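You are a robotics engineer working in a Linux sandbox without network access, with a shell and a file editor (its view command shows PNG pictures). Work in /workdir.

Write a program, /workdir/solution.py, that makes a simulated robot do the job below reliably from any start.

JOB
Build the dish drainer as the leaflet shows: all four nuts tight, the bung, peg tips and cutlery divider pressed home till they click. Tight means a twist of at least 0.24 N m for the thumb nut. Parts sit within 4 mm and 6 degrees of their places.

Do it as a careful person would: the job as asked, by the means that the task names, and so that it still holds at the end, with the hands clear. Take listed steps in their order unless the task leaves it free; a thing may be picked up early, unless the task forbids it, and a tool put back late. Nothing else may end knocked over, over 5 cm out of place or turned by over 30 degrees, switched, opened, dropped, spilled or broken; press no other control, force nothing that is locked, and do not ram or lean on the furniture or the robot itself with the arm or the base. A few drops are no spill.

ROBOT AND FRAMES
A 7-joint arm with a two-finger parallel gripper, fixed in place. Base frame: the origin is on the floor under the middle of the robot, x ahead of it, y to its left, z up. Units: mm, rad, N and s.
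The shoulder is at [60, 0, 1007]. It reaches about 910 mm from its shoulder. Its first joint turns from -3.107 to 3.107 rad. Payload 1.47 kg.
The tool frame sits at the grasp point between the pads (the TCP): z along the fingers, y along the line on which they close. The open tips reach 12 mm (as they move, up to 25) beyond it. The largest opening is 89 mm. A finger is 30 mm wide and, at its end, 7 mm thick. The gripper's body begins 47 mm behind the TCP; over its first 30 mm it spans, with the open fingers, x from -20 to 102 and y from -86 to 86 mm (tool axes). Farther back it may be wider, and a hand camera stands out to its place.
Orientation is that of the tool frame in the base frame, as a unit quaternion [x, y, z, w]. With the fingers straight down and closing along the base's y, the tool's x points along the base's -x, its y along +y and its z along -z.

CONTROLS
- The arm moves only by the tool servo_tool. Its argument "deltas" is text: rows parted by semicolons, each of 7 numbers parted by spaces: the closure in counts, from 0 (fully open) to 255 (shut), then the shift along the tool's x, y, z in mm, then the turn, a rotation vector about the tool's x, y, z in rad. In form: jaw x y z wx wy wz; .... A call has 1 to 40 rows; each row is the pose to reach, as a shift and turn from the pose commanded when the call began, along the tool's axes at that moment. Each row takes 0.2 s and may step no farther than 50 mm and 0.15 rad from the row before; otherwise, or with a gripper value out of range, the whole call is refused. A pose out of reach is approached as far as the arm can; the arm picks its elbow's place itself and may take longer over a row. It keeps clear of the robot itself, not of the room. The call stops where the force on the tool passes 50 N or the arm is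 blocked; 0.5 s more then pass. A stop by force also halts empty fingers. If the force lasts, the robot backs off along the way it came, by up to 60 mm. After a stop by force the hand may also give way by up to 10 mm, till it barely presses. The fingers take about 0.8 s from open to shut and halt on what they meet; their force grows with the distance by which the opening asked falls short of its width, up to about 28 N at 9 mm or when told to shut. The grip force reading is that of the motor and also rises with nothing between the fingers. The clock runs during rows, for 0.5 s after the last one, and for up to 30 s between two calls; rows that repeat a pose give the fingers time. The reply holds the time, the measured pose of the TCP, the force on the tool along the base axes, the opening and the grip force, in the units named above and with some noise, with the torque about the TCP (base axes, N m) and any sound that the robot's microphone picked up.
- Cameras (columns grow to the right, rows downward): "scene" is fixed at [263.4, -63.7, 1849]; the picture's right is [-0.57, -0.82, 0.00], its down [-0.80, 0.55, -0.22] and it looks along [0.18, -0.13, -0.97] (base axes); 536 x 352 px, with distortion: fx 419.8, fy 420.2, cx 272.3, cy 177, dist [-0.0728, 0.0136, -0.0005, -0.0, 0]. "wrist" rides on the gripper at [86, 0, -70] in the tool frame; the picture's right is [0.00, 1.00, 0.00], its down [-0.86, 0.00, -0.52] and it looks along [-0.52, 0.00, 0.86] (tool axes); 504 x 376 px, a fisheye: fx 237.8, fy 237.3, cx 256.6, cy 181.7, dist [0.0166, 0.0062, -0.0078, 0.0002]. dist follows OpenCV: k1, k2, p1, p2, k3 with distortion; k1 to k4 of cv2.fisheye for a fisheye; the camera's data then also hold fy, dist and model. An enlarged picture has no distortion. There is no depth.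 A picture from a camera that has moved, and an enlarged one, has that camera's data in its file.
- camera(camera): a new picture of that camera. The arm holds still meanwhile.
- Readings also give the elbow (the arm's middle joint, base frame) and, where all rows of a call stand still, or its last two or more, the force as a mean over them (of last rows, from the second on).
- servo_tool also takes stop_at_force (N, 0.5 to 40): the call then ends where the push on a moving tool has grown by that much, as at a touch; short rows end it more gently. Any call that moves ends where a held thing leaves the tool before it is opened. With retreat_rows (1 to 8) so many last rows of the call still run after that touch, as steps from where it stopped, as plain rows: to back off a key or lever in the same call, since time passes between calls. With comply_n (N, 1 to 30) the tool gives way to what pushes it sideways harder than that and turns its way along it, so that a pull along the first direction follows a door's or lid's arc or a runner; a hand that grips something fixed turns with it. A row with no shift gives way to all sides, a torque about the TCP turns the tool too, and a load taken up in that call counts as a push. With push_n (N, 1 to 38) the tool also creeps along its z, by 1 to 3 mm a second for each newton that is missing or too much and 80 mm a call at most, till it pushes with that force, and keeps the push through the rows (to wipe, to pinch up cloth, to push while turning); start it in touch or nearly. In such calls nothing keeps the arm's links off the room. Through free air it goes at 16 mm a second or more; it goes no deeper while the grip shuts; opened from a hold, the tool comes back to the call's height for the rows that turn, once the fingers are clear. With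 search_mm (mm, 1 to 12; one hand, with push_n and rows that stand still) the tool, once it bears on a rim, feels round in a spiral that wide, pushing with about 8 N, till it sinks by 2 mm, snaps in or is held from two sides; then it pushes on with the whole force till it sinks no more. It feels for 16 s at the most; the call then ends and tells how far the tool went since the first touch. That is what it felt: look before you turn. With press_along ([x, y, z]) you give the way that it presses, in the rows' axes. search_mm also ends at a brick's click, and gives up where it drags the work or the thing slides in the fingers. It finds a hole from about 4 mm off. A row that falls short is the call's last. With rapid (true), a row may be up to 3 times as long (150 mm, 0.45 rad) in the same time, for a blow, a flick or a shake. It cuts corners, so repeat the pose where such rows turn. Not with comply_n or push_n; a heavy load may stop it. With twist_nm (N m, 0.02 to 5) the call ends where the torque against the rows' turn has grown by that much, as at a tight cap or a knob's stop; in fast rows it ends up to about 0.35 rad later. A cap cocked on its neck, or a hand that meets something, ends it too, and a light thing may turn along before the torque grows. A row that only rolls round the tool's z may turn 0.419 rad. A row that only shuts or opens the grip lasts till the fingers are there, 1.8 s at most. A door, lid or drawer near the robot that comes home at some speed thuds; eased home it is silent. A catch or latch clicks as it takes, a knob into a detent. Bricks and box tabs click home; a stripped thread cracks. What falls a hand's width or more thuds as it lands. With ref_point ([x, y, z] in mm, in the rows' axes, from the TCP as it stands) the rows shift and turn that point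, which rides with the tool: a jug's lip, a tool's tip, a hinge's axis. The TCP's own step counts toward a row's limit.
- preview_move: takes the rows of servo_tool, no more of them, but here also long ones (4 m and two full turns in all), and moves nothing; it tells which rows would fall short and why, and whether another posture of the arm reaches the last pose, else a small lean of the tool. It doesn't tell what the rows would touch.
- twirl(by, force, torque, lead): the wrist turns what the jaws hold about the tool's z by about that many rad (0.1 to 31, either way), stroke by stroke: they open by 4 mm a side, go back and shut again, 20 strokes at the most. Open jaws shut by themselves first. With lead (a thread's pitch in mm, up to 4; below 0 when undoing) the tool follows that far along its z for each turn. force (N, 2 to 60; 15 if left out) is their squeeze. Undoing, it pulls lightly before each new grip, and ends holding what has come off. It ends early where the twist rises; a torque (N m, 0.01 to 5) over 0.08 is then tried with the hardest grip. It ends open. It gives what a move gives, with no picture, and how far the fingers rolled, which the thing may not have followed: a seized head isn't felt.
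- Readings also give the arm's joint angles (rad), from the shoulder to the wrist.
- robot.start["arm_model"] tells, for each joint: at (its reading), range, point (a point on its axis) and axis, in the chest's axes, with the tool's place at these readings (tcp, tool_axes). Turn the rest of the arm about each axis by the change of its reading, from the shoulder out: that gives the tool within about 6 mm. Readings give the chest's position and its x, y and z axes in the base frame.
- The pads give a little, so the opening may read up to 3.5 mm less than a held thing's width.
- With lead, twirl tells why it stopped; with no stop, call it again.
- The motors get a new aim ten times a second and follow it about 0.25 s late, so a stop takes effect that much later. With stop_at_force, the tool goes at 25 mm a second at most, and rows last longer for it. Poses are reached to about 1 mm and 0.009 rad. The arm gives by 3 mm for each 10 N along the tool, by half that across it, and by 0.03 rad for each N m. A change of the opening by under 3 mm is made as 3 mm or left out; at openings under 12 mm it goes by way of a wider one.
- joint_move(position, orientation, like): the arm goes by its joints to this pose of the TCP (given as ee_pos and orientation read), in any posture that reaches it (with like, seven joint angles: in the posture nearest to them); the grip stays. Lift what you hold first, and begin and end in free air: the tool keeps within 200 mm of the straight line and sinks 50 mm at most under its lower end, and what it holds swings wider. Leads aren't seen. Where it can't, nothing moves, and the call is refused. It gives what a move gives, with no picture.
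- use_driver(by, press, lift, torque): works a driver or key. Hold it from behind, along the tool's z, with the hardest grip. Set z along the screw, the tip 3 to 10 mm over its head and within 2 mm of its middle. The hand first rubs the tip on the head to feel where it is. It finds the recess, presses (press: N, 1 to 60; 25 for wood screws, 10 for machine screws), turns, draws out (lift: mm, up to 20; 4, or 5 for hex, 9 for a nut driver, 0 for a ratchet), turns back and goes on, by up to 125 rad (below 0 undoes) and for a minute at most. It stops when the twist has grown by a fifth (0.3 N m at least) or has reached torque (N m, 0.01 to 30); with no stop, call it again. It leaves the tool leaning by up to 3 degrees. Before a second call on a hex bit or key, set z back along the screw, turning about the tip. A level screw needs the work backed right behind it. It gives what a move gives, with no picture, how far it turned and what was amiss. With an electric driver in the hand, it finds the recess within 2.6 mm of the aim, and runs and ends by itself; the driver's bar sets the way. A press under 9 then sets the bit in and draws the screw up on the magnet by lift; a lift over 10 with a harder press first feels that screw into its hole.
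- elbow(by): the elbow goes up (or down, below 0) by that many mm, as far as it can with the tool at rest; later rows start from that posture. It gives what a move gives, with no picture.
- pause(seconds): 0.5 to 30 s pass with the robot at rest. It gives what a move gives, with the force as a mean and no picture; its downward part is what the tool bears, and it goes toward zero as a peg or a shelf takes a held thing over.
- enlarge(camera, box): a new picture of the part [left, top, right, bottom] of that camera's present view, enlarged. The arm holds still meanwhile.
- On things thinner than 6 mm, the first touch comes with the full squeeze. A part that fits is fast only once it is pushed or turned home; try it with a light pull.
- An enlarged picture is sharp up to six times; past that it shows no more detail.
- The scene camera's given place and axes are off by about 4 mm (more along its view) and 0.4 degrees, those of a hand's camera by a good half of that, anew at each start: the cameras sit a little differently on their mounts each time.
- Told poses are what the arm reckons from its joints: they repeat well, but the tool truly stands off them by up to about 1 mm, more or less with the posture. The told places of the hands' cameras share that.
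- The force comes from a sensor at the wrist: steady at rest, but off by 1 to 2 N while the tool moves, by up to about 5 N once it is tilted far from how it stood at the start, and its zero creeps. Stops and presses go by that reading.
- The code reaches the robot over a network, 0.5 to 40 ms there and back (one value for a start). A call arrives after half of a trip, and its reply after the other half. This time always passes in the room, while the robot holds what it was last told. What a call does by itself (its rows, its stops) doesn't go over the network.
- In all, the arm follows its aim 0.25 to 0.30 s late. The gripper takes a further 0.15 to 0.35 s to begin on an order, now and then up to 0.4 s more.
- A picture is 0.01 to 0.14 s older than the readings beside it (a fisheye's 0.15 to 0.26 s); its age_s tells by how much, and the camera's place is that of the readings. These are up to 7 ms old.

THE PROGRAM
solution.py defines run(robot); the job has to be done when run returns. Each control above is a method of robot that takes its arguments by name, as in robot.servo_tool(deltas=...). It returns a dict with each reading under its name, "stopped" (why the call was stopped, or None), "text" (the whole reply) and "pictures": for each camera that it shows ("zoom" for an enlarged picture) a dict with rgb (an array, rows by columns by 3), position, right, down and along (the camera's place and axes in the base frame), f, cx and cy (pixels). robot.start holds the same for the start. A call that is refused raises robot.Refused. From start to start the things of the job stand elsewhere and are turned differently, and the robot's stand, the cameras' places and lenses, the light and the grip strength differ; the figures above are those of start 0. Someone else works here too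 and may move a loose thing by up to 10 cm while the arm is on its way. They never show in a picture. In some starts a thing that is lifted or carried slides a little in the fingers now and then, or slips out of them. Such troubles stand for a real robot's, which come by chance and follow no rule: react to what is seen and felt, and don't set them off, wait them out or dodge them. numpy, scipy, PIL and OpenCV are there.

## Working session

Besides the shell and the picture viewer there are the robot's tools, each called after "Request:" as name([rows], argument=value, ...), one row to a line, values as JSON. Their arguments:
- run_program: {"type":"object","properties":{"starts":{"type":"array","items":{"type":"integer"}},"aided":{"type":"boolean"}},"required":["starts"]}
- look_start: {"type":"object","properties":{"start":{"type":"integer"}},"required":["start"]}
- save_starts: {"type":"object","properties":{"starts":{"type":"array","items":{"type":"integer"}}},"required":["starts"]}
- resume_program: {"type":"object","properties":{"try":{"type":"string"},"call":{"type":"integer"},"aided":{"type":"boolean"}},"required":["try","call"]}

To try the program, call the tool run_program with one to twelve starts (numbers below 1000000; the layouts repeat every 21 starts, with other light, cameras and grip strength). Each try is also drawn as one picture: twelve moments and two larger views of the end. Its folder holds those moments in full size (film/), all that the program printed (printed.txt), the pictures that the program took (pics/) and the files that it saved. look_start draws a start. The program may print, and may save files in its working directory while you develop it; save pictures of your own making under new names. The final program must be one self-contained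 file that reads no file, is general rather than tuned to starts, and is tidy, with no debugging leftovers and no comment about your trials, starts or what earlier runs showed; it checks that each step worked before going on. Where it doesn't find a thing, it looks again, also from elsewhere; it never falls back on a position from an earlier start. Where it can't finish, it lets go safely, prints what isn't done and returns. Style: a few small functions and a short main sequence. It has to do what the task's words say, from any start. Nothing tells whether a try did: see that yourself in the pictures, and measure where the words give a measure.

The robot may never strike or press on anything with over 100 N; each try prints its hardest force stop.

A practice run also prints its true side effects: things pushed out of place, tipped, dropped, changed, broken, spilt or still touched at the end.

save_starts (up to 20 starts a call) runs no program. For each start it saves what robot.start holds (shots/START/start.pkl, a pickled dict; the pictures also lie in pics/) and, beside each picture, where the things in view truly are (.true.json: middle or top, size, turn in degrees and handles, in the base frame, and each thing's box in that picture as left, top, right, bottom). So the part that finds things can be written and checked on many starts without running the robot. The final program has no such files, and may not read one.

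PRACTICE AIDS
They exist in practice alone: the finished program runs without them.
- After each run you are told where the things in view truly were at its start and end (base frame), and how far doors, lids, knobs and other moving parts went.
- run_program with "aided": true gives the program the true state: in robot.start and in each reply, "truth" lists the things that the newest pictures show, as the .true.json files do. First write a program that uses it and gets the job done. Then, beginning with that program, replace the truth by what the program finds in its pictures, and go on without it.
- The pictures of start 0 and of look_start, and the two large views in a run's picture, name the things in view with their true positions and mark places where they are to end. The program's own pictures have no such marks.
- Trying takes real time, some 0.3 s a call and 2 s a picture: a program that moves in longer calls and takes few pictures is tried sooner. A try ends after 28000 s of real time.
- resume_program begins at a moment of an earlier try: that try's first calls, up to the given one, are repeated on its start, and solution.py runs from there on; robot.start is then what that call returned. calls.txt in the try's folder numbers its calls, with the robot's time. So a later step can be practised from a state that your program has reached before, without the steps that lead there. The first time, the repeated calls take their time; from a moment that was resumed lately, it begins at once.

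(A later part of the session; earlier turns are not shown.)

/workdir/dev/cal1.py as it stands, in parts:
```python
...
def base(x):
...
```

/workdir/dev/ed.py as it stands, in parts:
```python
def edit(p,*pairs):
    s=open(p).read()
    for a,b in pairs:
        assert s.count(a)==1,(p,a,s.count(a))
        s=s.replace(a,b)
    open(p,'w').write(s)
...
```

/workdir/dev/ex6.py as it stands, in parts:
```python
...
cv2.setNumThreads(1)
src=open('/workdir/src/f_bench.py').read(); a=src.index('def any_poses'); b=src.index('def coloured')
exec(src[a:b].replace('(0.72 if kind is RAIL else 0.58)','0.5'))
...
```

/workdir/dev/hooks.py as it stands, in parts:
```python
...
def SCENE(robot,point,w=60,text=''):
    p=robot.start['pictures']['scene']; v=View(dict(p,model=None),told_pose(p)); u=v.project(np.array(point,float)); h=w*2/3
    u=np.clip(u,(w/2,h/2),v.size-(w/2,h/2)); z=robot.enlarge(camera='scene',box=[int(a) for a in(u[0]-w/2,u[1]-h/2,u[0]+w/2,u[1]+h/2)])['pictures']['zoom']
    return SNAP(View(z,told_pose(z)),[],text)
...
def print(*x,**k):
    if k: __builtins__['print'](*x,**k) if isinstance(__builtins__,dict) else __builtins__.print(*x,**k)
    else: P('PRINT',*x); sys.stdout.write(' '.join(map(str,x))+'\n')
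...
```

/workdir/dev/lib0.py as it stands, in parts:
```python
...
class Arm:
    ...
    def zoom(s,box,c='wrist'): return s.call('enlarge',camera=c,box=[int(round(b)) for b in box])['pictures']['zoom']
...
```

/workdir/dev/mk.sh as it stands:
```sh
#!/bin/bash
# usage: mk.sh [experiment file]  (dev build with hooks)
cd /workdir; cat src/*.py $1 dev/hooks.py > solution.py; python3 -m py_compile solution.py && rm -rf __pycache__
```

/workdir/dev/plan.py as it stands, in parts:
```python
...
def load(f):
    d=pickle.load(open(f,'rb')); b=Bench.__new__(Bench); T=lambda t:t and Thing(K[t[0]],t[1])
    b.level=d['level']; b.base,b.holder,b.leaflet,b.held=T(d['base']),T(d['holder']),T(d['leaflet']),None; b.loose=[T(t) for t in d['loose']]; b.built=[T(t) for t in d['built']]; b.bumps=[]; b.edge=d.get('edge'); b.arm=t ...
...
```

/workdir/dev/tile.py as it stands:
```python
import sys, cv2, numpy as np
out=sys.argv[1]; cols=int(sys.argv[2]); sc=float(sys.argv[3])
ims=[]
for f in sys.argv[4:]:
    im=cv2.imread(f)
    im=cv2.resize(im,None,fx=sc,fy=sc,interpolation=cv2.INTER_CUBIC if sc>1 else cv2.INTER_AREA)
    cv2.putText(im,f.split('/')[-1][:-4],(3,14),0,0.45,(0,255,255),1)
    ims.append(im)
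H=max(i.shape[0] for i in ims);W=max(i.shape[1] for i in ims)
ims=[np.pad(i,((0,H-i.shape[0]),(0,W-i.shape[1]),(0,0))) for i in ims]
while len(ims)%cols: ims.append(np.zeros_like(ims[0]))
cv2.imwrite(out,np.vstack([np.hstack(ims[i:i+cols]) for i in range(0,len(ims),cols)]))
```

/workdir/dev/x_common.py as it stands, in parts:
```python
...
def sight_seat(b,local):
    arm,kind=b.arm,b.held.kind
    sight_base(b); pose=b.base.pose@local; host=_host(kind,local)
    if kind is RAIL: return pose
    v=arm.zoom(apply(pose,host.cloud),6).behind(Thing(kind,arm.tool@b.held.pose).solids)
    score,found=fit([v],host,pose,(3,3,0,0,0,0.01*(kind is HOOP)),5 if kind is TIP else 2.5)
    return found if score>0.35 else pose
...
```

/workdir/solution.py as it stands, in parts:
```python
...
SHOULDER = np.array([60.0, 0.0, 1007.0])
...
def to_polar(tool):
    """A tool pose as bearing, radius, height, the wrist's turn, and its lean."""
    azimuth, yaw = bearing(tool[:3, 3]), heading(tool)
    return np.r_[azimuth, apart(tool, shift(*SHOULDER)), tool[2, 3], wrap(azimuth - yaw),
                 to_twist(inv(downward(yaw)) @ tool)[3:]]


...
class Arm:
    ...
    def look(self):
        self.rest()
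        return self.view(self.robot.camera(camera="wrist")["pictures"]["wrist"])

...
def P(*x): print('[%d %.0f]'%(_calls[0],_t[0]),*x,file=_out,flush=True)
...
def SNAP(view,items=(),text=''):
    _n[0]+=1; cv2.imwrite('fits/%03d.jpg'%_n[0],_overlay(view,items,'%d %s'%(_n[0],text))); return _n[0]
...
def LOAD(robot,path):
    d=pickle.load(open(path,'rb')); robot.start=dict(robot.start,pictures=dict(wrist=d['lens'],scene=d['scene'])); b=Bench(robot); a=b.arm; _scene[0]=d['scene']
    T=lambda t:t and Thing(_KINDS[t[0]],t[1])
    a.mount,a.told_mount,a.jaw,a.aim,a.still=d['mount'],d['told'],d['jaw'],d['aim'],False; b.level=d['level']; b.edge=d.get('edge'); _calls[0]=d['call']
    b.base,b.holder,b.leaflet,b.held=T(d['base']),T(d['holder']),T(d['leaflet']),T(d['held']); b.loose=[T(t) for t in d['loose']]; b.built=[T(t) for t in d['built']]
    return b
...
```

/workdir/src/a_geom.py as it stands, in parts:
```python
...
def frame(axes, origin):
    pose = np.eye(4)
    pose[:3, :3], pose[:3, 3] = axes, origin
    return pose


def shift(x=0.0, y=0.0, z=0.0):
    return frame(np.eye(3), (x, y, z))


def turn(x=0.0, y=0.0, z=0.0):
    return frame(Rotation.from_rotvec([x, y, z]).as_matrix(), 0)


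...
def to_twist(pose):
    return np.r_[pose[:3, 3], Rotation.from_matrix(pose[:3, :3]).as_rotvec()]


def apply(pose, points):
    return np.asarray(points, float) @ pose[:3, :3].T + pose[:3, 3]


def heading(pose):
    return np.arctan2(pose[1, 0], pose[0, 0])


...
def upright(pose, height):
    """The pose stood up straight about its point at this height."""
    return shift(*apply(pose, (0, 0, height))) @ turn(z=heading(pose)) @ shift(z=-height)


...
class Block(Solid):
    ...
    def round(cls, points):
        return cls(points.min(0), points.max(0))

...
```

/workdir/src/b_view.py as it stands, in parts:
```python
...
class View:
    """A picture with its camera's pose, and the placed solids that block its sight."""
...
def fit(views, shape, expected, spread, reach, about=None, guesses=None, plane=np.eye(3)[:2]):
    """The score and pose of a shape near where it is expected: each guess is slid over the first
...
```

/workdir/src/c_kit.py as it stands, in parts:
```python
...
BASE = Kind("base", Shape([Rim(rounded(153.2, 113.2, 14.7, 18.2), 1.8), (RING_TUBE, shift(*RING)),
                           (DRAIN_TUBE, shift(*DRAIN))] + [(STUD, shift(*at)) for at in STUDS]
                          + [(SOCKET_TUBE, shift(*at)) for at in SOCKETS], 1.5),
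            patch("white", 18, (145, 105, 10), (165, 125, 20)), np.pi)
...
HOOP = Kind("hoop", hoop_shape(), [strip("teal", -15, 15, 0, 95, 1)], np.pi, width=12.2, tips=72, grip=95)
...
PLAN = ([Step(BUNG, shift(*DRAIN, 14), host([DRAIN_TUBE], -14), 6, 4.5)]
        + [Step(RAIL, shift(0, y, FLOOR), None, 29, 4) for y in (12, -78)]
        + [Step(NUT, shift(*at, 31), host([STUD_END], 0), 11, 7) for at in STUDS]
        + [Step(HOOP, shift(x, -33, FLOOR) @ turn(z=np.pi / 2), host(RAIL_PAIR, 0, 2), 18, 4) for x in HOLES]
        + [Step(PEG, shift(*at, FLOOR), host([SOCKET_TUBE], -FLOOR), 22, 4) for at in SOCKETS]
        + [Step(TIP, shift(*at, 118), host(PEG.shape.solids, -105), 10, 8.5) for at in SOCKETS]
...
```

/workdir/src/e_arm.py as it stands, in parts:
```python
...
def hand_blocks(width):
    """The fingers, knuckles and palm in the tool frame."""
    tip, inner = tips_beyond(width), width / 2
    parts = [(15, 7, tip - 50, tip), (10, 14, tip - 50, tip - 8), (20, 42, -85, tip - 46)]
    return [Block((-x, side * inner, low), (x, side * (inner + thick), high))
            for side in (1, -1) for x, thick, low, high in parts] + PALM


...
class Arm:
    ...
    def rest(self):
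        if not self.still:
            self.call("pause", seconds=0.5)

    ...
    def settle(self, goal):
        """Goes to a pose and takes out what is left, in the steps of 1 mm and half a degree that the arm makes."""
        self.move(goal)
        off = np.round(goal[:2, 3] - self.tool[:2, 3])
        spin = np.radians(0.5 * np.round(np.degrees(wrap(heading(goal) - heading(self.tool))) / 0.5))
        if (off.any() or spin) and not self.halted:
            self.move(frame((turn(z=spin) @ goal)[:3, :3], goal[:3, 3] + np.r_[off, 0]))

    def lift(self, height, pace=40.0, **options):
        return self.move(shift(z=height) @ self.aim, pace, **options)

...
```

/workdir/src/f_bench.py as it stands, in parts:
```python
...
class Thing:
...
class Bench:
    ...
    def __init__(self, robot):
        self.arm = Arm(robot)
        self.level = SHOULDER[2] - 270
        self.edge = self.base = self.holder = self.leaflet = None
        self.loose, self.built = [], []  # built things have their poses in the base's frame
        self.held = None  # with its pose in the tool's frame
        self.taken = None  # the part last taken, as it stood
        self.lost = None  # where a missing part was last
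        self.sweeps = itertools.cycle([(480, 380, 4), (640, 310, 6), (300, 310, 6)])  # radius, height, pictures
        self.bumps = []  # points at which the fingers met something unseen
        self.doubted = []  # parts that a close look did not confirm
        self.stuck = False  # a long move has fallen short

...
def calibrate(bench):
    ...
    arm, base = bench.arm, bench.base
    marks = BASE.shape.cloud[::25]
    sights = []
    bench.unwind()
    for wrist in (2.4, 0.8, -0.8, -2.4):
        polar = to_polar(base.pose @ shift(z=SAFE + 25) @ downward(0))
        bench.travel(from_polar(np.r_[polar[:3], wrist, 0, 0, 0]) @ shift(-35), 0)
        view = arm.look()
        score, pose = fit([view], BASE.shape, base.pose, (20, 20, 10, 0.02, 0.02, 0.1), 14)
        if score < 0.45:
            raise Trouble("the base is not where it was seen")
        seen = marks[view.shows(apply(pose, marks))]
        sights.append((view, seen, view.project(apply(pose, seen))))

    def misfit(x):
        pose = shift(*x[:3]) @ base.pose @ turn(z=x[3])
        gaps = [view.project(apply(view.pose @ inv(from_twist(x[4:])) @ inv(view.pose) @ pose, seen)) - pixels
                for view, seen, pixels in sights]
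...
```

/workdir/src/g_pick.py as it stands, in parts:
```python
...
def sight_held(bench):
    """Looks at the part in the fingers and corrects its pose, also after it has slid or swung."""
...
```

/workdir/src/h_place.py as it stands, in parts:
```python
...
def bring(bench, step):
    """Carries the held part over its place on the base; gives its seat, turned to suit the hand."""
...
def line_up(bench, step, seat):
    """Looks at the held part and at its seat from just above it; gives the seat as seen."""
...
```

View /tmp/t.png

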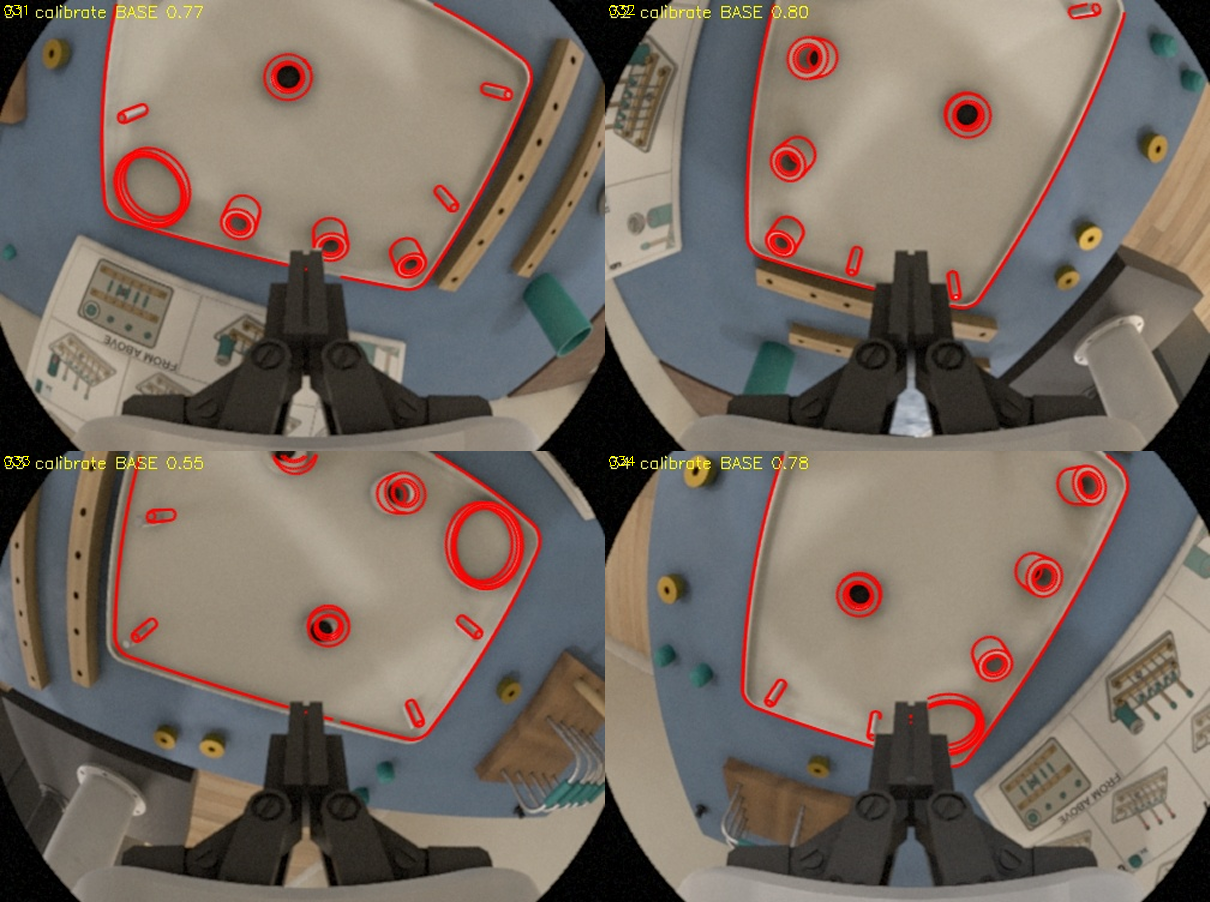

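```bash
cd /workdir; cat dev/held.py | head -40; cat dev/ed.py; ls shots | head -30 | tr '\n' ' '; python - <<'E'
import pickle,glob
print({tuple(round(v) for v in pickle.load(open(f,'rb'))['chest position']) for f in glob.glob('shots/*/start.pkl')})
E
ls runs/046_start92 | grep -v state | tr '\n' ' '; grep STATE runs/046_start92/out.txt | cut -c1-40 | tr '\n' ';'
```

```text
import glob,re,collections,numpy as np
S=collections.defaultdict(list); M=collections.defaultdict(list); L=[]
for f in sorted(glob.glob('/workdir/runs/02[5-9]_*/out.txt')+glob.glob('/workdir/runs/0[34]*/out.txt')):
    g=collections.defaultdict(list)
    for l in open(f):
        m=re.match(r'\[(\d+) \d+\]\s+fit sight_held (\S+) \[(\d+)\] (\S+) at \[.*?\] d \[(.*?)\] \[(.*?)\]',l)
        if m: g[m.group(1)].append((float(m.group(4))-0.04*len(g[m.group(1)]),m.group(2),m.group(3),np.array(m.group(5).split(),float),np.array(m.group(6).split(),float)))
    for c,v in g.items():
        s,k,n,d,a=max(v,key=lambda e:e[0]); S[k].append(s)
        if s>0.45 and (np.linalg.norm(d)>4 or np.abs(a).max()>4): M[k].append('%.0f/%.0f'%(d[2],np.abs(a).max()))
        if s<0.42: L.append('%s %s %s %.2f'%(f[14:-8],k,n,s))
for k,v in S.items(): print(k,len(v),np.percentile(v,[0,1,5,50]).round(2),'moves dz/deg:',' '.join(M[k]))
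print(len(L)); print('; '.join(L))
def edit(p,*pairs):
    s=open(p).read()
    for a,b in pairs:
        assert s.count(a)==1,(p,a,s.count(a))
        s=s.replace(a,b)
    open(p,'w').write(s)
def between(p,a,b,new):
    s=open(p).read(); i=s.index(a); j=s.index(b,i+1) if b else len(s)
    open(p,'w').write(s[:i]+new+s[j:])
0 1 10 11 12 13 14 15 16 17 18 19 2 20 21 22 23 24 25 26 27 28 29 3 30 31 32 33 34 35 {(0, 0, 1007)}
calls.txt film film.png fits out.txt pics printed.txt solution.py [70 128] STATE step 0 bung;[97 167] STATE step 1 rail;[126 206] STATE step 2 rail;[153 243] STATE step 3 nut;[212 335] STATE step 4 nut;[268 426] STATE step 5 nut;[324 510] STATE step 6 nut;[398 618] STATE step 7 hoop;[423 664] STATE step 8 hoop;[448 709] STATE step 9 hoop;[473 754] STATE step 10 hoop;[498 797] STATE step 11 hoop;[523 841] STATE step 12 peg;[549 883] STATE step 13 peg;[575 926] STATE step 14 peg;[599 964] STATE step 15 tip;[627 1011] STATE step 16 tip;[655 1054] STATE step 17 tip;[683 1093] STATE step 18 cup;[708 1137] STATE step 19 divider;
```

```bash
cd /workdir; cat > dev/cal8.py <<'E'
import glob,re,pickle,sys,time
exec(''.join(open(f).read() for f in sorted(glob.glob('src/*.py'))))
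np.set_printoptions(precision=1,suppress=True,linewidth=150)
def load(path):
    vs,name,exp,pose,last=pickle.load(open(path,'rb')); out=[]
    tool=frame(Rotation.from_quat(last['orientation']).as_matrix(),last['ee_pos'])
    for d in vs:
        v=View.__new__(View); v.rgb,v.focal,v.centre,v.lens,v.pose=d['rgb'],d['focal'],d['centre'],d['lens'],d['pose']
        v.eye=v.pose[:3,3]; v.size=np.array(v.rgb.shape[1::-1]); v.cache={}; v.covers=[(b,tool) for b in hand_blocks(last['grip_width'])]; out.append(v)
    return out,name,exp,pose
if __name__=='__main__':
    rng=np.random.default_rng(0); res={'old':[],'new':[]}; T=0
    for d in sorted(glob.glob('runs/046_start*')):
        ids=[int(m) for m in re.findall(r'fit calibrate BASE \[(\d+)\]',open(d+'/out.txt').read())][:4]
        for i in ids:
            views,_,exp,pose=load('%s/fits/%03d.pkl'%(d,i))
            new=lambda e:fit(views,BASE.shape,e,(20,20,15,0.02,0.02,0.1),22,guesses=[shift(z=z)@e for z in range(-16,17,4)])
            s0,ref=new(exp)
            if '101' in d: print(d,i,'%.2f'%s0,ref[:3,3])
            for k in range(4):
                e=shift(*(rng.normal(size=3)*(7,7,8)).clip(-16,16))@upright(ref,0)@turn(z=rng.normal()*0.008)
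                for tag,f in (('old',lambda e:fit(views,BASE.shape,e,(20,20,10,0.02,0.02,0.1),14)),('new',new)):
                    t=time.process_time(); s,p=f(e); res[tag].append((np.linalg.norm(p[:3,3]-ref[:3,3]),s0-s,time.process_time()-t))
    for tag,r in res.items():
        r=np.array(r); print(tag,len(r),'bad',(r[:,0]>1.5).sum(),'max %.1f'%r[:,0].max(),'time %.2f'%r[:,2].mean())
E
python dev/cal8.py
```

```text
runs/046_start101 31 0.77 [ 449.7 -186.7  748. ]
runs/046_start101 32 0.79 [ 455.3 -189.8  748. ]
runs/046_start101 33 0.77 [ 458.4 -183.9  747.9]
runs/046_start101 34 0.78 [ 452.5 -181.   747.9]
old 192 bad 4 max 17.9 time 0.11
new 192 bad 0 max 0.0 time 0.80
```

```bash
cd /workdir; python - <<'E'
exec(open('dev/ed.py').read())
edit('src/f_bench.py',
("""        score, pose = fit([view], BASE.shape, base.pose, (20, 20, 10, 0.02, 0.02, 0.1), 14)
""","""        score, pose = fit([view], BASE.shape, base.pose, (20, 20, 15, 0.02, 0.02, 0.1), 22,
                          guesses=[shift(z=z) @ base.pose for z in range(-16, 17, 4)])
"""),
("""        self.level = SHOULDER[2] - 270
""","""        self.level = 740.0  # the table's height; a guess until the fingers have felt it
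"""))
E
cat dev/x5.py 2>/dev/null | head -30; ls dev/x*.py
cat > dev/x7.py <<'E'

def run(robot):
    b=LOAD(robot,'/workdir/runs/046_start92/state_398.pkl'); a=b.arm
    P('tool',a.tool[:3,3],'w',a.width,'polar',to_polar(a.tool))
    for t in robot.start.get('truth',[]): P(t)
    v=a.look(); SNAP(v,[],'now')
    for t in a.now.get('truth',[]): P(t)
E
bash dev/mk.sh dev/x7.py; grep -n "^def run\|^_run" solution.py
```

```text
dev/x1.py
dev/x2.py
dev/x3.py
dev/x_common.py
2004:def run(robot):
2015:def run(robot):
2066:_run=run
2067:def run(robot):
2084:_run2=run
2085:def run(robot):
```

Request:
resume_program(try="045_start92", call=520, aided=true)

```text
start 92: the program ran to its end; ended at 804 s after 2 calls; force stops 0; side effects: dr hoop4 is still touched; picture: runs/047_start92/film.png
truly, at the start (base frame, mm): dish drainer base middle [459.0, -183.0, 761.0], turned -89.0 degrees; bamboo rail middle [422.0, 5.0, 749.0], turned 0.0 degrees; bamboo rail middle [531.0, 55.0, 749.0], turned -175.0 degrees; plate hoop middle [416.0, -448.0, 795.0], turned -92.0 degrees; plate hoop middle [414.0, -484.0, 795.0], turned -92.0 degrees; plate hoop middle [413.0, -520.0, 795.0], turned -92.0 degrees; plate hoop middle [411.0, -551.0, 795.0], turned -92.0 degrees; plate hoop middle [410.0, -592.0, 795.0], turned -92.0 degrees; glass peg middle [515.0, -462.0, 801.0], turned -92.0 degrees; glass peg middle [513.0, -522.0, 801.0], turned -92.0 degrees; glass peg middle [510.0, -582.0, 801.0], turned -92.0 degrees; cutlery cup middle [473.0, 187.0, 790.0], turned 100.0 degrees; drain bung middle [239.0, -481.0, 753.0], turned -88.0 degrees; thumb nut middle [259.0, -314.0, 748.0], turned -94.0 degrees; thumb nut middle [294.0, 73.0, 748.0], turned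 115.0 degrees; thumb nut middle [237.0, -234.0, 748.0], turned 104.0 degrees
truly, at the end (base frame, mm): dish drainer base middle [458.0, -183.0, 761.0], turned -89.0 degrees; bamboo rail middle [381.0, -184.0, 762.0], turned -89.0 degrees; bamboo rail middle [471.0, -183.0, 762.0], turned 91.0 degrees; plate hoop middle [425.0, -148.0, 804.0], turned -89.0 degrees; plate hoop middle [424.0, -112.0, 804.0], turned -89.0 degrees; plate hoop middle [413.0, -520.0, 795.0], turned -92.0 degrees; plate hoop middle [411.0, -551.0, 795.0], turned -92.0 degrees; plate hoop middle [426.0, -182.0, 843.0], turned -88.0 degrees; glass peg middle [515.0, -462.0, 801.0], turned -92.0 degrees; glass peg middle [513.0, -522.0, 801.0], turned -92.0 degrees; glass peg middle [510.0, -582.0, 801.0], turned -92.0 degrees; cutlery cup middle [473.0, 187.0, 790.0], turned 100.0 degrees; drain bung middle [426.0, -201.0, 767.0], turned -42.0 degrees; thumb nut middle [473.0, -302.0, 779.0], turned -70.0 degrees; thumb nut middle [378.0, -64.0, 779.0], turned 79.0 degrees; thumb nut middle [468.0, -62.0, 779.0], turned 127.0 degrees
```

```bash
cd /workdir; cut -c1-260 runs/047_start92/out.txt | grep -v -E "nut|peg|cup|bung" | head -20; ls runs/047_start92 runs/047_start92/fits; sed -n '440,525p' runs/047_start92/calls.txt | cut -c1-40 | awk '{printf "%s; ", $0}' | cut -c1-2500; grep -E "^\[(46[0-9]|47[0-3]) " runs/046_start92/out.txt | cut -c1-170
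```

```text
[398 0] tool [ 425.1 -183.   896.2] w 11.9 polar [ -0.46 408.4  896.2   -0.49  -0.02   0.03   0.  ]
[398 0] {'name': 'dish drainer base', 'centre': [458.0, -183.0, 761.0], 'size': [310.0, 230.0, 42.0], 'yaw': -89.0, 'tilt': 0, 'foot_top_z': [740.0, 782.0]}
[398 0] {'name': 'bamboo rail', 'centre': [381.0, -184.0, 762.0], 'size': [270.0, 24.0, 18.0], 'yaw': -89.0, 'tilt': 0, 'foot_top_z': [753.0, 771.0]}
[398 0] {'name': 'bamboo rail', 'centre': [471.0, -183.0, 762.0], 'size': [270.0, 24.0, 18.0], 'yaw': 91.0, 'tilt': 0, 'foot_top_z': [753.0, 771.0]}
[398 0] {'name': 'plate hoop', 'centre': [425.0, -148.0, 804.0], 'size': [12.0, 97.0, 101.0], 'yaw': -89.0, 'tilt': 0, 'foot_top_z': [753.0, 854.0]}
[398 0] {'name': 'plate hoop', 'centre': [424.0, -112.0, 804.0], 'size': [12.0, 97.0, 101.0], 'yaw': -89.0, 'tilt': 0, 'foot_top_z': [753.0, 854.0]}
[398 0] {'name': 'plate hoop', 'centre': [413.0, -520.0, 795.0], 'size': [12.0, 97.0, 101.0], 'yaw': -92.0, 'tilt': 3, 'foot_top_z': [744.0, 845.0]}
[398 0] {'name': 'plate hoop', 'centre': [411.0, -551.0, 795.0], 'size': [12.0, 97.0, 101.0], 'yaw': -92.0, 'tilt': 3, 'foot_top_z': [744.0, 845.0]}
[398 0] {'name': 'plate hoop', 'centre': [426.0, -182.0, 843.0], 'size': [12.0, 97.0, 101.0], 'yaw': -88.0, 'tilt': 1, 'foot_top_z': [792.0, 894.0]}
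[399 804]    pause {'seconds': 0.5} > 425.1 -183.0 896.2 F -0.2 0.4 0.0 T 0.01 w 11.9 J-0.6,-0.1,0.1,2.4,0.0,0.8,-0.5
[400 804] {'name': 'dish drainer base', 'centre': [458.0, -183.0, 761.0], 'size': [310.0, 230.0, 42.0], 'yaw': -89.0, 'tilt': 0, 'foot_top_z': [740.0, 782.0]}
[400 804] {'name': 'bamboo rail', 'centre': [381.0, -184.0, 762.0], 'size': [270.0, 24.0, 18.0], 'yaw': -89.0, 'tilt': 0, 'foot_top_z': [753.0, 771.0]}
[400 804] {'name': 'bamboo rail', 'centre': [471.0, -183.0, 762.0], 'size': [270.0, 24.0, 18.0], 'yaw': 91.0, 'tilt': 0, 'foot_top_z': [753.0, 771.0]}
[400 804] {'name': 'plate hoop', 'centre': [425.0, -148.0, 804.0], 'size': [12.0, 97.0, 101.0], 'yaw': -89.0, 'tilt': 0, 'foot_top_z': [753.0, 854.0]}
[400 804] {'name': 'plate hoop', 'centre': [424.0, -112.0, 804.0], 'size': [12.0, 97.0, 101.0], 'yaw': -89.0, 'tilt': 0, 'foot_top_z': [753.0, 854.0]}
[400 804] {'name': 'plate hoop', 'centre': [413.0, -520.0, 795.0], 'size': [12.0, 97.0, 101.0], 'yaw': -92.0, 'tilt': 3, 'foot_top_z': [744.0, 845.0]}
[400 804] {'name': 'plate hoop', 'centre': [411.0, -551.0, 795.0], 'size': [12.0, 97.0, 101.0], 'yaw': -92.0, 'tilt': 3, 'foot_top_z': [744.0, 845.0]}
[400 804] {'name': 'plate hoop', 'centre': [426.0, -182.0, 843.0], 'size': [12.0, 97.0, 101.0], 'yaw': -88.0, 'tilt': 1, 'foot_top_z': [792.0, 894.0]}
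[400 804] end
runs/047_start92:
calls.txt
film
film.png
fits
out.txt
pics
printed.txt
solution.py

runs/047_start92/fits:
001.jpg
440 672.1 s servo_tool; 441 673.3 s servo_tool; 442 681.1 s servo_tool; 443 682.1 s pause; 444 682.1 s camera; 445 686.6 s servo_tool; 446 687.6 s pause; 447 687.7 s enlarge; 448 689.7 s enlarge; 449 690.5 s servo_tool; 450 693.9 s servo_tool; 451 695.1 s servo_tool; 452 696.4 s servo_tool; 453 697.5 s pause; 454 697.5 s enlarge; 455 700.4 s servo_tool; 456 704.3 s servo_tool; 457 705.3 s pause; 458 705.4 s camera; 459 709.2 s servo_tool; 460 710.4 s servo_tool; 461 711.4 s pause; 462 711.5 s enlarge; 463 712.5 s servo_tool; 464 713.2 s servo_tool; 465 715.2 s servo_tool; 466 716.6 s servo_tool; 467 717.9 s servo_tool; 468 727.8 s servo_tool; 469 728.9 s pause; 470 728.9 s camera; 471 733.3 s servo_tool; 472 734.3 s pause; 473 734.4 s enlarge; 474 738.0 s servo_tool; 475 739.0 s pause; 476 739.1 s camera; 477 743.5 s servo_tool; 478 744.5 s pause; 479 744.5 s enlarge; 480 746.4 s enlarge; 481 747.2 s servo_tool; 482 748.0 s servo_tool; 483 749.6 s servo_tool; 484 751.0 s servo_tool; 485 752.8 s servo_tool; 486 753.8 s pause; 487 753.9 s camera; 488 758.3 s servo_tool; 489 759.3 s pause; 490 759.4 s enlarge; 491 761.3 s enlarge; 492 762.1 s servo_tool; 493 762.9 s servo_tool; 494 764.7 s servo_tool; 495 766.0 s servo_tool; 496 767.9 s servo_tool; 497 768.9 s pause; 498 768.9 s camera; 499 773.3 s servo_tool; 500 774.4 s pause; 501 774.4 s enlarge; 502 776.4 s enlarge; 503 777.3 s servo_tool; 504 779.0 s servo_tool; 505 780.4 s servo_tool; 506 782.2 s servo_tool; 507 783.2 s pause; 508 783.3 s camera; 509 787.7 s servo_tool; 510 788.8 s pause; 511 788.8 s enlarge; 512 790.8 s enlarge; 513 791.7 s servo_tool; 514 793.6 s servo_tool; 515 794.9 s servo_tool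; 516 796.8 s servo_tool; 517 797.8 s pause; 518 797.8 s camera; 519 802.2 s servo_tool; 520 803.3 s pause; 521 804.3 s pause; 522 804.4 s camera; 
[460 729]    servo 3 255 -0 0 -24 0 0 -0  > 412.8 -521.9 863.9 F -0.2 0.4 -0.3 T 0.0 w 11.9 J-1.0,0.6,0.0,1.4,-0.0,1.1,-0.9
[460 729]    WAY hoop corners 0 n 22 z [29, 132, 132, 132, 132, 132, 132, 132, 131, 131, 141] 141
[461 738]    servo 25 255 -4.05 -340 -112 -0.0479 -0.0009 -0.0638  > 424.1 -182.6 976.6 F -0.1 0.6 -0.3 T 0.01 w 11.9 J-0.7,-0.2,0.3,2.3,0.0,1.1,-0.5
[462 739]    pause {'seconds': 0.5} > 424.2 -183.0 976.5 F -0.3 0.2 0.0 T 0.0 w 11.9 J-0.7,-0.2,0.3,2.3,0.0,1.1,-0.5
[463 739]    fit sight_fixture BASE [121] 0.83 at [ 458.14 -181.88  740.45] d [ 0.24 -0.03  0.35] [-0.02  0.02  0.03] 0.2s
[464 743]    servo 4 255 0.669 -4.33 90 -0.0012 0 -0.001 {'stop_at_force': 8} > 425.0 -182.2 886.4 F -0.1 0.2 0.3 T 0.01 w 11.9 J-0.7,-0.1,0.3,2.4,-0.0,0.8,-0.5
[465 744]    pause {'seconds': 0.5} > 425.0 -182.2 886.7 F -0.3 0.4 0.0 T 0.01 w 11.9 J-0.7,-0.1,0.3,2.4,-0.0,0.8,-0.5
[466 744]    fit sight_held HOOP [122] 0.67 at [ 424.94 -182.01  790.86] d [-0.25 -0.15 -0.01] [-0.05  0.14 -0.13] 0.1s
[466 744]    fit sight_held HOOP [123] 0.67 at [ 425.09 -182.03  790.86] d [-0.1  -0.16 -0.02] [-0.06  0.06 -0.13] 0.1s
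[466 744]    fit sight_held HOOP [124] 0.67 at [ 424.88 -182.01  790.82] d [-0.31 -0.15 -0.06] [-0.05  0.16 -0.13] 1.8s
[467 744]    fit sight_seat ? [125] 0.77 at [ 425.74 -183.01  753.1 ] d [ 0.6  -0.52 -0.  ] [ 0.   -0.    0.04] 0.1s
[468 747]    servo 1 255 0.592 -0.19 15.9 -0.0002 0.0026 -0.0036  > 425.4 -183.1 870.8 F -0.6 -0.1 0.3 T 0.01 w 11.9 J-0.7,-0.1,0.3,2.4,-0.0,0.8,-0.4
[469 751]    servo 15 255 -0.0017 -1.4 29.8 0 0 -0 {'stop_at_force': 6} > 426.2 -183.5 848.9 F -0.3 0.3 0.6 T 0.02 w 11.9 J-0.7,-0.0,0.3,2.5,-0.1,0.7,-0.4 stopped in row 
[469 751]    inserted hoop [ 0.57 -0.69 -0.03] [-0.06  0.03 -0.08]
[470 752]    servo 1 199 0 0 0 0 0 0  > 425.6 -182.9 848.9 F -0.4 0.3 0.6 T 0.01 w 19.6 J-0.7,-0.0,0.3,2.5,-0.1,0.7,-0.4
[471 753]    servo 4 199 -0.0226 2.26 -47 -0 -0 -0  > 425.5 -183.5 896.1 F -0.2 0.1 0.4 T 0.01 w 19.6 J-0.7,-0.1,0.3,2.4,-0.0,0.8,-0.5
[472 754]    pause {'seconds': 0.5} > 425.2 -183.1 895.8 F -0.3 0.3 0.4 T 0.01 w 19.6 J-0.7,-0.1,0.3,2.4,-0.0,0.8,-0.5
[473 754]    fit inspect HOOP [126] 0.76 at [ 425.79 -182.85  753.29] d [0.05 0.16 0.19] [ 2.87 -0.1  -0.  ] 0.2s
[473 754] STATE step 10 hoop
[473 754]    chose hoop [ 411. -554.  744.] polar [655.8   -0.96   0.     0.  ] at [ 0.  0. 97.] 1.4s
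```

View /workdir/runs/047_start92/fits/001.jpg

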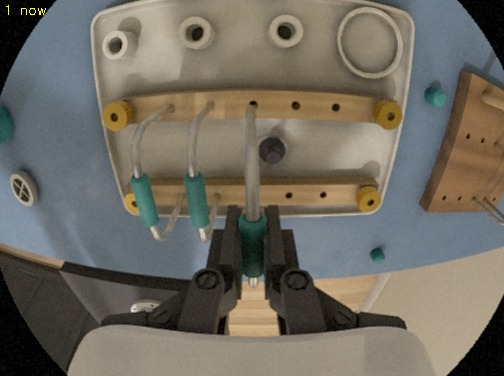

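```bash
cd /workdir; cat > dev/x7.py <<'E'

def run(robot):
    b=LOAD(robot,'/workdir/runs/046_start92/state_448.pkl'); a=b.arm; a.aim=a.tool; a.jaw=255
    step=PLAN[9]; b.base.pose=shift(0.3,-0.6)@b.base.pose
    seat=b.base.pose@step.seat
    b.held=Thing(HOOP,inv(a.tool)@shift(z=39)@seat); b.taken=Thing(HOOP,b.holder.pose)
    sight_held(b); sight_held(b)
    for k in range(3):
        try:
            seat=line_up(b,step,bring(b,step)); P('HELD',to_twist(inv(turn(x=np.pi))@b.held.pose)[:3],np.degrees(to_twist(b.held.pose@turn(x=np.pi))[3:]),'seat',seat[:3,3],np.degrees(heading(seat)))
            goal=seat@inv(b.held.pose)
            a.settle(shift(z=step.entry+4)@goal); a.rest()
            P('believed foot',(a.tool@b.held.pose)[:3,3],'err',to_twist(inv(seat)@a.tool@b.held.pose)*[1,1,1,57,57,57])
            SNAP(a.zoom(apply(seat,[(45,0,18),(45,0,40)]),8),[(HOOP.shape,a.tool@b.held.pose),(step.host,seat)],'near foot')
            SCENE(robot,apply(seat,(0,0,25)),90)
            t0=np.array(a.now['torque'])
            a.lift(-10,1,stop_at_force=6); a.rest()
            P('height',a.tool[2,3]-goal[2,3],'torque in seat axes',(np.array(a.now['torque'])-t0)@seat[:3,:3],'F',np.array(a.now['force'])@seat[:3,:3])
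            P([t for t in a.now.get('truth',[]) if 'hoop' in t['name'] and t['centre'][2]>806])
            SNAP(a.zoom(apply(seat,[(45,0,18),(45,0,40)]),8),[],'near foot')
            a.lift(step.entry+10-(a.tool[2,3]-goal[2,3]),3)
        except Trouble as t: P('T',t)
E
bash dev/mk.sh dev/x7.py
```

```text
(no output)
```

Request:
resume_program(try="045_start92", call=520, aided=true)

```text
start 92: the program ran to its end; ended at 862 s after 49 calls; force stops 0; side effects: dr hoop4 is still touched; picture: runs/048_start92/film.png
truly, at the start (base frame, mm): dish drainer base middle [459.0, -183.0, 761.0], turned -89.0 degrees; bamboo rail middle [422.0, 5.0, 749.0], turned 0.0 degrees; bamboo rail middle [531.0, 55.0, 749.0], turned -175.0 degrees; plate hoop middle [416.0, -448.0, 795.0], turned -92.0 degrees; plate hoop middle [414.0, -484.0, 795.0], turned -92.0 degrees; plate hoop middle [413.0, -520.0, 795.0], turned -92.0 degrees; plate hoop middle [411.0, -551.0, 795.0], turned -92.0 degrees; plate hoop middle [410.0, -592.0, 795.0], turned -92.0 degrees; glass peg middle [515.0, -462.0, 801.0], turned -92.0 degrees; glass peg middle [513.0, -522.0, 801.0], turned -92.0 degrees; glass peg middle [510.0, -582.0, 801.0], turned -92.0 degrees; cutlery cup middle [473.0, 187.0, 790.0], turned 100.0 degrees; drain bung middle [239.0, -481.0, 753.0], turned -88.0 degrees; thumb nut middle [259.0, -314.0, 748.0], turned -94.0 degrees; thumb nut middle [294.0, 73.0, 748.0], turned 115.0 degrees; thumb nut middle [237.0, -234.0, 748.0], turned 104.0 degrees
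truly, at the end (base frame, mm): dish drainer base middle [458.0, -183.0, 761.0], turned -89.0 degrees; bamboo rail middle [381.0, -184.0, 762.0], turned -89.0 degrees; bamboo rail middle [471.0, -183.0, 762.0], turned 91.0 degrees; plate hoop middle [425.0, -148.0, 804.0], turned -89.0 degrees; plate hoop middle [424.0, -112.0, 804.0], turned -89.0 degrees; plate hoop middle [413.0, -520.0, 795.0], turned -92.0 degrees; plate hoop middle [411.0, -551.0, 795.0], turned -92.0 degrees; plate hoop middle [427.0, -184.0, 832.0], turned -88.0 degrees; glass peg middle [515.0, -462.0, 801.0], turned -92.0 degrees; glass peg middle [513.0, -522.0, 801.0], turned -92.0 degrees; glass peg middle [510.0, -582.0, 801.0], turned -92.0 degrees; cutlery cup middle [473.0, 187.0, 790.0], turned 100.0 degrees; drain bung middle [426.0, -201.0, 767.0], turned -42.0 degrees; thumb nut middle [473.0, -302.0, 779.0], turned -70.0 degrees; thumb nut middle [378.0, -64.0, 779.0], turned 79.0 degrees; thumb nut middle [468.0, -62.0, 779.0], turned 127.0 degrees
```

```bash
cd /workdir; grep -v -E "pause|servo|WAY" runs/048_start92/out.txt | cut -c1-190; ls runs/048_start92/fits/*.jpg | wc -l
```

```text
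[450 804]    fit sight_held HOOP [1] 0.72 at [ 426.41 -181.79  792.18] d [1.21 1.26 0.08] [ 0.75 -0.47  0.2 ] 0.1s
[450 804]    fit sight_held HOOP [2] 0.73 at [ 425.86 -181.77  791.78] d [ 0.66  1.28 -0.32] [ 0.76 -0.41  0.16] 0.1s
[450 804]    fit sight_held HOOP [3] 0.71 at [ 427.02 -181.77  792.65] d [1.82 1.28 0.55] [ 0.77 -0.56  0.21] 1.6s
[451 804]    fit sight_held HOOP [4] 0.72 at [ 426.51 -181.81  792.29] d [ 0.1  -0.02  0.11] [-0.01 -0.01  0.01] 0.1s
[451 804]    fit sight_held HOOP [5] 0.72 at [ 426.5  -181.81  792.25] d [ 0.09 -0.02  0.06] [-0.   -0.06  0.02] 0.1s
[451 804]    fit sight_held HOOP [6] 0.72 at [ 426.73 -181.83  792.6 ] d [ 0.32 -0.04  0.41] [-0.03  0.05  0.03] 1.6s
[454 811]    fit sight_fixture BASE [7] 0.84 at [ 458.6  -182.18  740.65] d [0.4  0.28 0.55] [-0.04  0.04  0.19] 0.2s
[457 816]    fit sight_held HOOP [8] 0.73 at [ 424.9  -181.68  791.35] d [-0.    0.17  0.07] [0.08 0.05 0.05] 0.1s
[457 816]    fit sight_held HOOP [9] 0.73 at [ 424.86 -181.68  791.31] d [-0.04  0.17  0.03] [0.08 0.02 0.04] 0.1s
[457 816]    fit sight_held HOOP [10] 0.73 at [ 425.1  -181.7   791.55] d [0.19 0.15 0.27] [0.07 0.06 0.07] 1.6s
[458 816]    fit sight_seat ? [11] 0.77 at [ 425.84 -183.71  753.1 ] d [ 0.23 -0.83 -0.  ] [ 0.   -0.    0.04] 0.1s
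[458 816] HELD [  -2.07    3.03 -103.79] [ 1.76 -1.5   0.33] seat [ 425.84 -183.71  753.1 ] 1.2633358730661202
[460 820] believed foot [ 425.28 -183.51  774.75] err [-0.55  0.21 21.65  0.02  0.14  0.01]
[464 824] height 12.446714943563052 torque in seat axes [-0.02 -0.02  0.  ] F [-0.19  0.4  -0.1 ]
[464 824] [{'name': 'plate hoop', 'centre': [426.0, -184.0, 816.0], 'size': [12.0, 97.0, 101.0], 'yaw': -88.0, 'tilt': 0, 'foot_top_z': [766.0, 867.0]}]
[469 828]    fit sight_fixture BASE [15] 0.83 at [ 458.35 -182.21  740.71] d [-0.25 -0.03  0.61] [-0.03  0.03 -0.02] 0.2s
[472 834]    fit sight_held HOOP [16] 0.73 at [ 424.53 -182.58  791.31] d [-0.06  0.13  0.07] [ 0.08  0.06 -0.06] 0.1s
[472 834]    fit sight_held HOOP [17] 0.73 at [ 424.54 -182.59  791.31] d [-0.05  0.12  0.06] [ 0.08  0.03 -0.05] 0.1s
[472 834]    fit sight_held HOOP [18] 0.74 at [ 424.61 -182.58  791.51] d [0.02 0.13 0.26] [ 0.08  0.13 -0.04] 1.6s
[473 834]    fit sight_seat ? [19] 0.79 at [ 425.76 -183.82  753.1 ] d [ 0.4  -0.92 -0.  ] [ 0.   -0.    0.06] 0.1s
[473 834] HELD [  -2.12    3.16 -103.72] [ 1.84 -1.56  0.39] seat [ 425.76 -183.82  753.1 ] 1.2626025325599948
[475 838] believed foot [ 425.64 -183.78  775.32] err [-0.11  0.04 22.22 -0.01 -0.03 -0.05]
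[479 841] height 12.115570245448794 torque in seat axes [ 0.02 -0.    0.01] F [-0.49  0.41  0.1 ]
[479 841] [{'name': 'plate hoop', 'centre': [426.0, -184.0, 816.0], 'size': [12.0, 97.0, 101.0], 'yaw': -88.0, 'tilt': 0, 'foot_top_z': [765.0, 867.0]}]
[484 846]    fit sight_fixture BASE [23] 0.84 at [ 458.47 -182.38  740.66] d [ 0.13 -0.17  0.56] [-0.03  0.02  0.01] 0.2s
[487 852]    fit sight_held HOOP [24] 0.73 at [ 425.34 -182.83  791.44] d [0.2  0.15 0.03] [ 0.08 -0.04 -0.01] 0.1s
[487 852]    fit sight_held HOOP [25] 0.73 at [ 425.25 -182.83  791.33] d [ 0.11  0.16 -0.09] [ 0.08 -0.07 -0.02] 0.1s
[487 852]    fit sight_held HOOP [26] 0.72 at [ 425.49 -182.84  791.59] d [0.34 0.14 0.17] [ 0.08 -0.03  0.01] 1.6s
[488 852]    fit sight_seat ? [27] 0.76 at [ 426.29 -183.94  753.1 ] d [ 0.81 -0.87 -0.  ] [-0.   -0.    0.04] 0.1s
[488 852] HELD [  -1.92    3.3  -103.69] [ 1.92 -1.52  0.4 ] seat [ 426.29 -183.94  753.1 ] 1.2568281003757182
[491 856] believed foot [ 427.44 -183.93  774.64] err [ 1.15 -0.01 21.54  0.07 -0.06 -0.05]
[495 860] height 11.940624174672053 torque in seat axes [0.03 0.07 0.02] F [-1.28  0.83  0.1 ]
[495 860] [{'name': 'plate hoop', 'centre': [426.0, -184.0, 816.0], 'size': [12.0, 97.0, 101.0], 'yaw': -88.0, 'tilt': 0, 'foot_top_z': [765.0, 867.0]}]
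[497 862] end
30
```

```bash
cd /workdir; cat > dev/x7.py <<'E'

def run(robot):
    b=LOAD(robot,'/workdir/runs/046_start92/state_448.pkl'); a=b.arm; a.aim=a.tool; a.jaw=255
    step=PLAN[9]; b.base.pose=shift(0.3,-0.6)@b.base.pose
    seat=shift(0.5,-0.8)@b.base.pose@step.seat
    b.held=Thing(HOOP,inv(a.tool)@shift(z=22)@seat); b.taken=Thing(HOOP,b.holder.pose)
    P('tool',a.tool[:3,3],to_polar(a.tool)[3:]*57.3)
    sight_held(b); sight_held(b); sight_held(b)
    seat=sight_seat(b,step,seat)
    P('HELD',to_twist(inv(turn(x=np.pi))@b.held.pose)[:3],np.degrees(to_twist(b.held.pose@turn(x=np.pi))[3:]),'seat',seat[:3,3],np.degrees(heading(seat)))
    P('err',to_twist(inv(seat)@a.tool@b.held.pose)*[1,1,1,57,57,57])
    SNAP(a.zoom(apply(seat,[(45,0,18),(45,0,40)]),8),[(HOOP.shape,a.tool@b.held.pose),(step.host,seat)],'near foot')
    t0=np.array(a.now['torque'])
    for k in range(4):
        a.lift(-2.5,1); a.rest()
        P('height %.1f'%(inv(seat)@a.tool@b.held.pose)[2,3],'torque in seat axes',(np.array(a.now['torque'])-t0)@seat[:3,:3],'F',np.array(a.now['force'])@seat[:3,:3])
        if a.now['force'][2]>5: break
    SNAP(a.zoom(apply(seat,[(45,0,18),(45,0,40)]),8),[],'near foot')
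E
bash dev/mk.sh dev/x7.py
```

```text
(no output)
```

Request:
resume_program(try="045_start92", call=493)

```text
start 92: the program ran to its end; ended at 779 s after 15 calls; force stops 0; side effects: dr hoop4 is still touched; picture: runs/049_start92/film.png
truly, at the start (base frame, mm): dish drainer base middle [459.0, -183.0, 761.0], turned -89.0 degrees; bamboo rail middle [422.0, 5.0, 749.0], turned 0.0 degrees; bamboo rail middle [531.0, 55.0, 749.0], turned -175.0 degrees; plate hoop middle [416.0, -448.0, 795.0], turned -92.0 degrees; plate hoop middle [414.0, -484.0, 795.0], turned -92.0 degrees; plate hoop middle [413.0, -520.0, 795.0], turned -92.0 degrees; plate hoop middle [411.0, -551.0, 795.0], turned -92.0 degrees; plate hoop middle [410.0, -592.0, 795.0], turned -92.0 degrees; glass peg middle [515.0, -462.0, 801.0], turned -92.0 degrees; glass peg middle [513.0, -522.0, 801.0], turned -92.0 degrees; glass peg middle [510.0, -582.0, 801.0], turned -92.0 degrees; cutlery cup middle [473.0, 187.0, 790.0], turned 100.0 degrees; drain bung middle [239.0, -481.0, 753.0], turned -88.0 degrees; thumb nut middle [259.0, -314.0, 748.0], turned -94.0 degrees; thumb nut middle [294.0, 73.0, 748.0], turned 115.0 degrees; thumb nut middle [237.0, -234.0, 748.0], turned 104.0 degrees
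truly, at the end (base frame, mm): dish drainer base middle [458.0, -183.0, 761.0], turned -89.0 degrees; bamboo rail middle [381.0, -184.0, 762.0], turned -89.0 degrees; bamboo rail middle [471.0, -183.0, 762.0], turned 91.0 degrees; plate hoop middle [425.0, -148.0, 804.0], turned -89.0 degrees; plate hoop middle [424.0, -112.0, 804.0], turned -89.0 degrees; plate hoop middle [413.0, -520.0, 795.0], turned -92.0 degrees; plate hoop middle [411.0, -551.0, 795.0], turned -92.0 degrees; plate hoop middle [429.0, -185.0, 822.0], turned -89.0 degrees; glass peg middle [515.0, -462.0, 801.0], turned -92.0 degrees; glass peg middle [513.0, -522.0, 801.0], turned -92.0 degrees; glass peg middle [510.0, -582.0, 801.0], turned -92.0 degrees; cutlery cup middle [473.0, 187.0, 790.0], turned 100.0 degrees; drain bung middle [426.0, -201.0, 767.0], turned -42.0 degrees; thumb nut middle [473.0, -302.0, 779.0], turned -70.0 degrees; thumb nut middle [378.0, -64.0, 779.0], turned 79.0 degrees; thumb nut middle [468.0, -62.0, 779.0], turned 127.0 degrees
```

Request:
resume_program(try="045_start92", call=513)

```text
start 92: the program ran to its end; ended at 807 s after 15 calls; force stops 0; side effects: dr hoop4 is still touched; picture: runs/050_start92/film.png
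truly, at the start (base frame, mm): dish drainer base middle [459.0, -183.0, 761.0], turned -89.0 degrees; bamboo rail middle [422.0, 5.0, 749.0], turned 0.0 degrees; bamboo rail middle [531.0, 55.0, 749.0], turned -175.0 degrees; plate hoop middle [416.0, -448.0, 795.0], turned -92.0 degrees; plate hoop middle [414.0, -484.0, 795.0], turned -92.0 degrees; plate hoop middle [413.0, -520.0, 795.0], turned -92.0 degrees; plate hoop middle [411.0, -551.0, 795.0], turned -92.0 degrees; plate hoop middle [410.0, -592.0, 795.0], turned -92.0 degrees; glass peg middle [515.0, -462.0, 801.0], turned -92.0 degrees; glass peg middle [513.0, -522.0, 801.0], turned -92.0 degrees; glass peg middle [510.0, -582.0, 801.0], turned -92.0 degrees; cutlery cup middle [473.0, 187.0, 790.0], turned 100.0 degrees; drain bung middle [239.0, -481.0, 753.0], turned -88.0 degrees; thumb nut middle [259.0, -314.0, 748.0], turned -94.0 degrees; thumb nut middle [294.0, 73.0, 748.0], turned 115.0 degrees; thumb nut middle [237.0, -234.0, 748.0], turned 104.0 degrees
truly, at the end (base frame, mm): dish drainer base middle [458.0, -183.0, 761.0], turned -89.0 degrees; bamboo rail middle [381.0, -184.0, 762.0], turned -89.0 degrees; bamboo rail middle [471.0, -183.0, 762.0], turned 91.0 degrees; plate hoop middle [425.0, -148.0, 804.0], turned -89.0 degrees; plate hoop middle [424.0, -112.0, 804.0], turned -89.0 degrees; plate hoop middle [413.0, -520.0, 795.0], turned -92.0 degrees; plate hoop middle [411.0, -551.0, 795.0], turned -92.0 degrees; plate hoop middle [429.0, -184.0, 822.0], turned -89.0 degrees; glass peg middle [515.0, -462.0, 801.0], turned -92.0 degrees; glass peg middle [513.0, -522.0, 801.0], turned -92.0 degrees; glass peg middle [510.0, -582.0, 801.0], turned -92.0 degrees;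 cutlery cup middle [473.0, 187.0, 790.0], turned 100.0 degrees; drain bung middle [426.0, -201.0, 767.0], turned -42.0 degrees; thumb nut middle [473.0, -302.0, 779.0], turned -70.0 degrees; thumb nut middle [378.0, -64.0, 779.0], turned 79.0 degrees; thumb nut middle [468.0, -62.0, 779.0], turned 127.0 degrees
```

```bash
cd /workdir; for r in 049 050; do grep -v -E "pause|servo|WAY|sight_held" runs/${r}_start92/out.txt | cut -c1-190; done; python dev/tile.py /tmp/t.png 3 0.8 runs/049_start92/fits/0{07,11,12}.jpg runs/050_start92/fits/0{07,11,12}.jpg
```

```text
[448 0] tool [ 427.4 -185.1  880.5] [-28.    -0.13   1.14   0.  ]
[453 764]    fit sight_seat ? [10] 0.76 at [ 426.09 -183.95  753.1 ] d [ 0.38 -0.11 -0.  ] [ 0.   -0.    0.22] 0.1s
[453 764] HELD [  -0.18    1.99 -105.27] [0.88 0.23 1.15] seat [ 426.09 -183.95  753.1 ] 1.2475343540352064
[453 764] err [ 3.11  0.79 22.04  0.76 -1.37 -1.12]
[456 772] height 19.6 torque in seat axes [-0.01  0.01  0.  ] F [-0.29  0.41  0.1 ]
[458 774] height 17.3 torque in seat axes [ 0.02 -0.01  0.  ] F [-0.4   0.11  0.1 ]
[460 776] height 17.1 torque in seat axes [ 0.02  0.2  -0.02] F [-0.28  0.71  4.6 ]
[462 779] height 17.0 torque in seat axes [ 0.09  0.33 -0.03] F [0.62 0.69 7.9 ]
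[463 779] end
[448 0] tool [ 427.  -184.1  880.7] [-27.46  -0.82   1.94   0.01]
[453 793]    fit sight_seat ? [10] 0.75 at [ 426.1  -184.06  753.1 ] d [ 0.39 -0.21 -0.  ] [ 0.   -0.    0.22] 0.1s
[453 793] HELD [  -1.35    2.37 -105.39] [ 1.25 -0.37  0.79] seat [ 426.1  -184.06  753.1 ] 1.2512233784166227
[453 793] err [ 3.25  0.9  22.2   0.55 -1.69 -1.21]
[456 801] height 19.1 torque in seat axes [ 0.04 -0.01  0.01] F [-0.3   0.01  0.  ]
[458 803] height 16.8 torque in seat axes [ 0.02 -0.01  0.01] F [-0.4   0.11  0.6 ]
[460 805] height 16.6 torque in seat axes [ 0.07  0.23 -0.01] F [-0.69  0.62  4.3 ]
[462 807] height 16.3 torque in seat axes [ 0.04  0.27 -0.02] F [0.02 0.9  7.3 ]
[463 807] end
```

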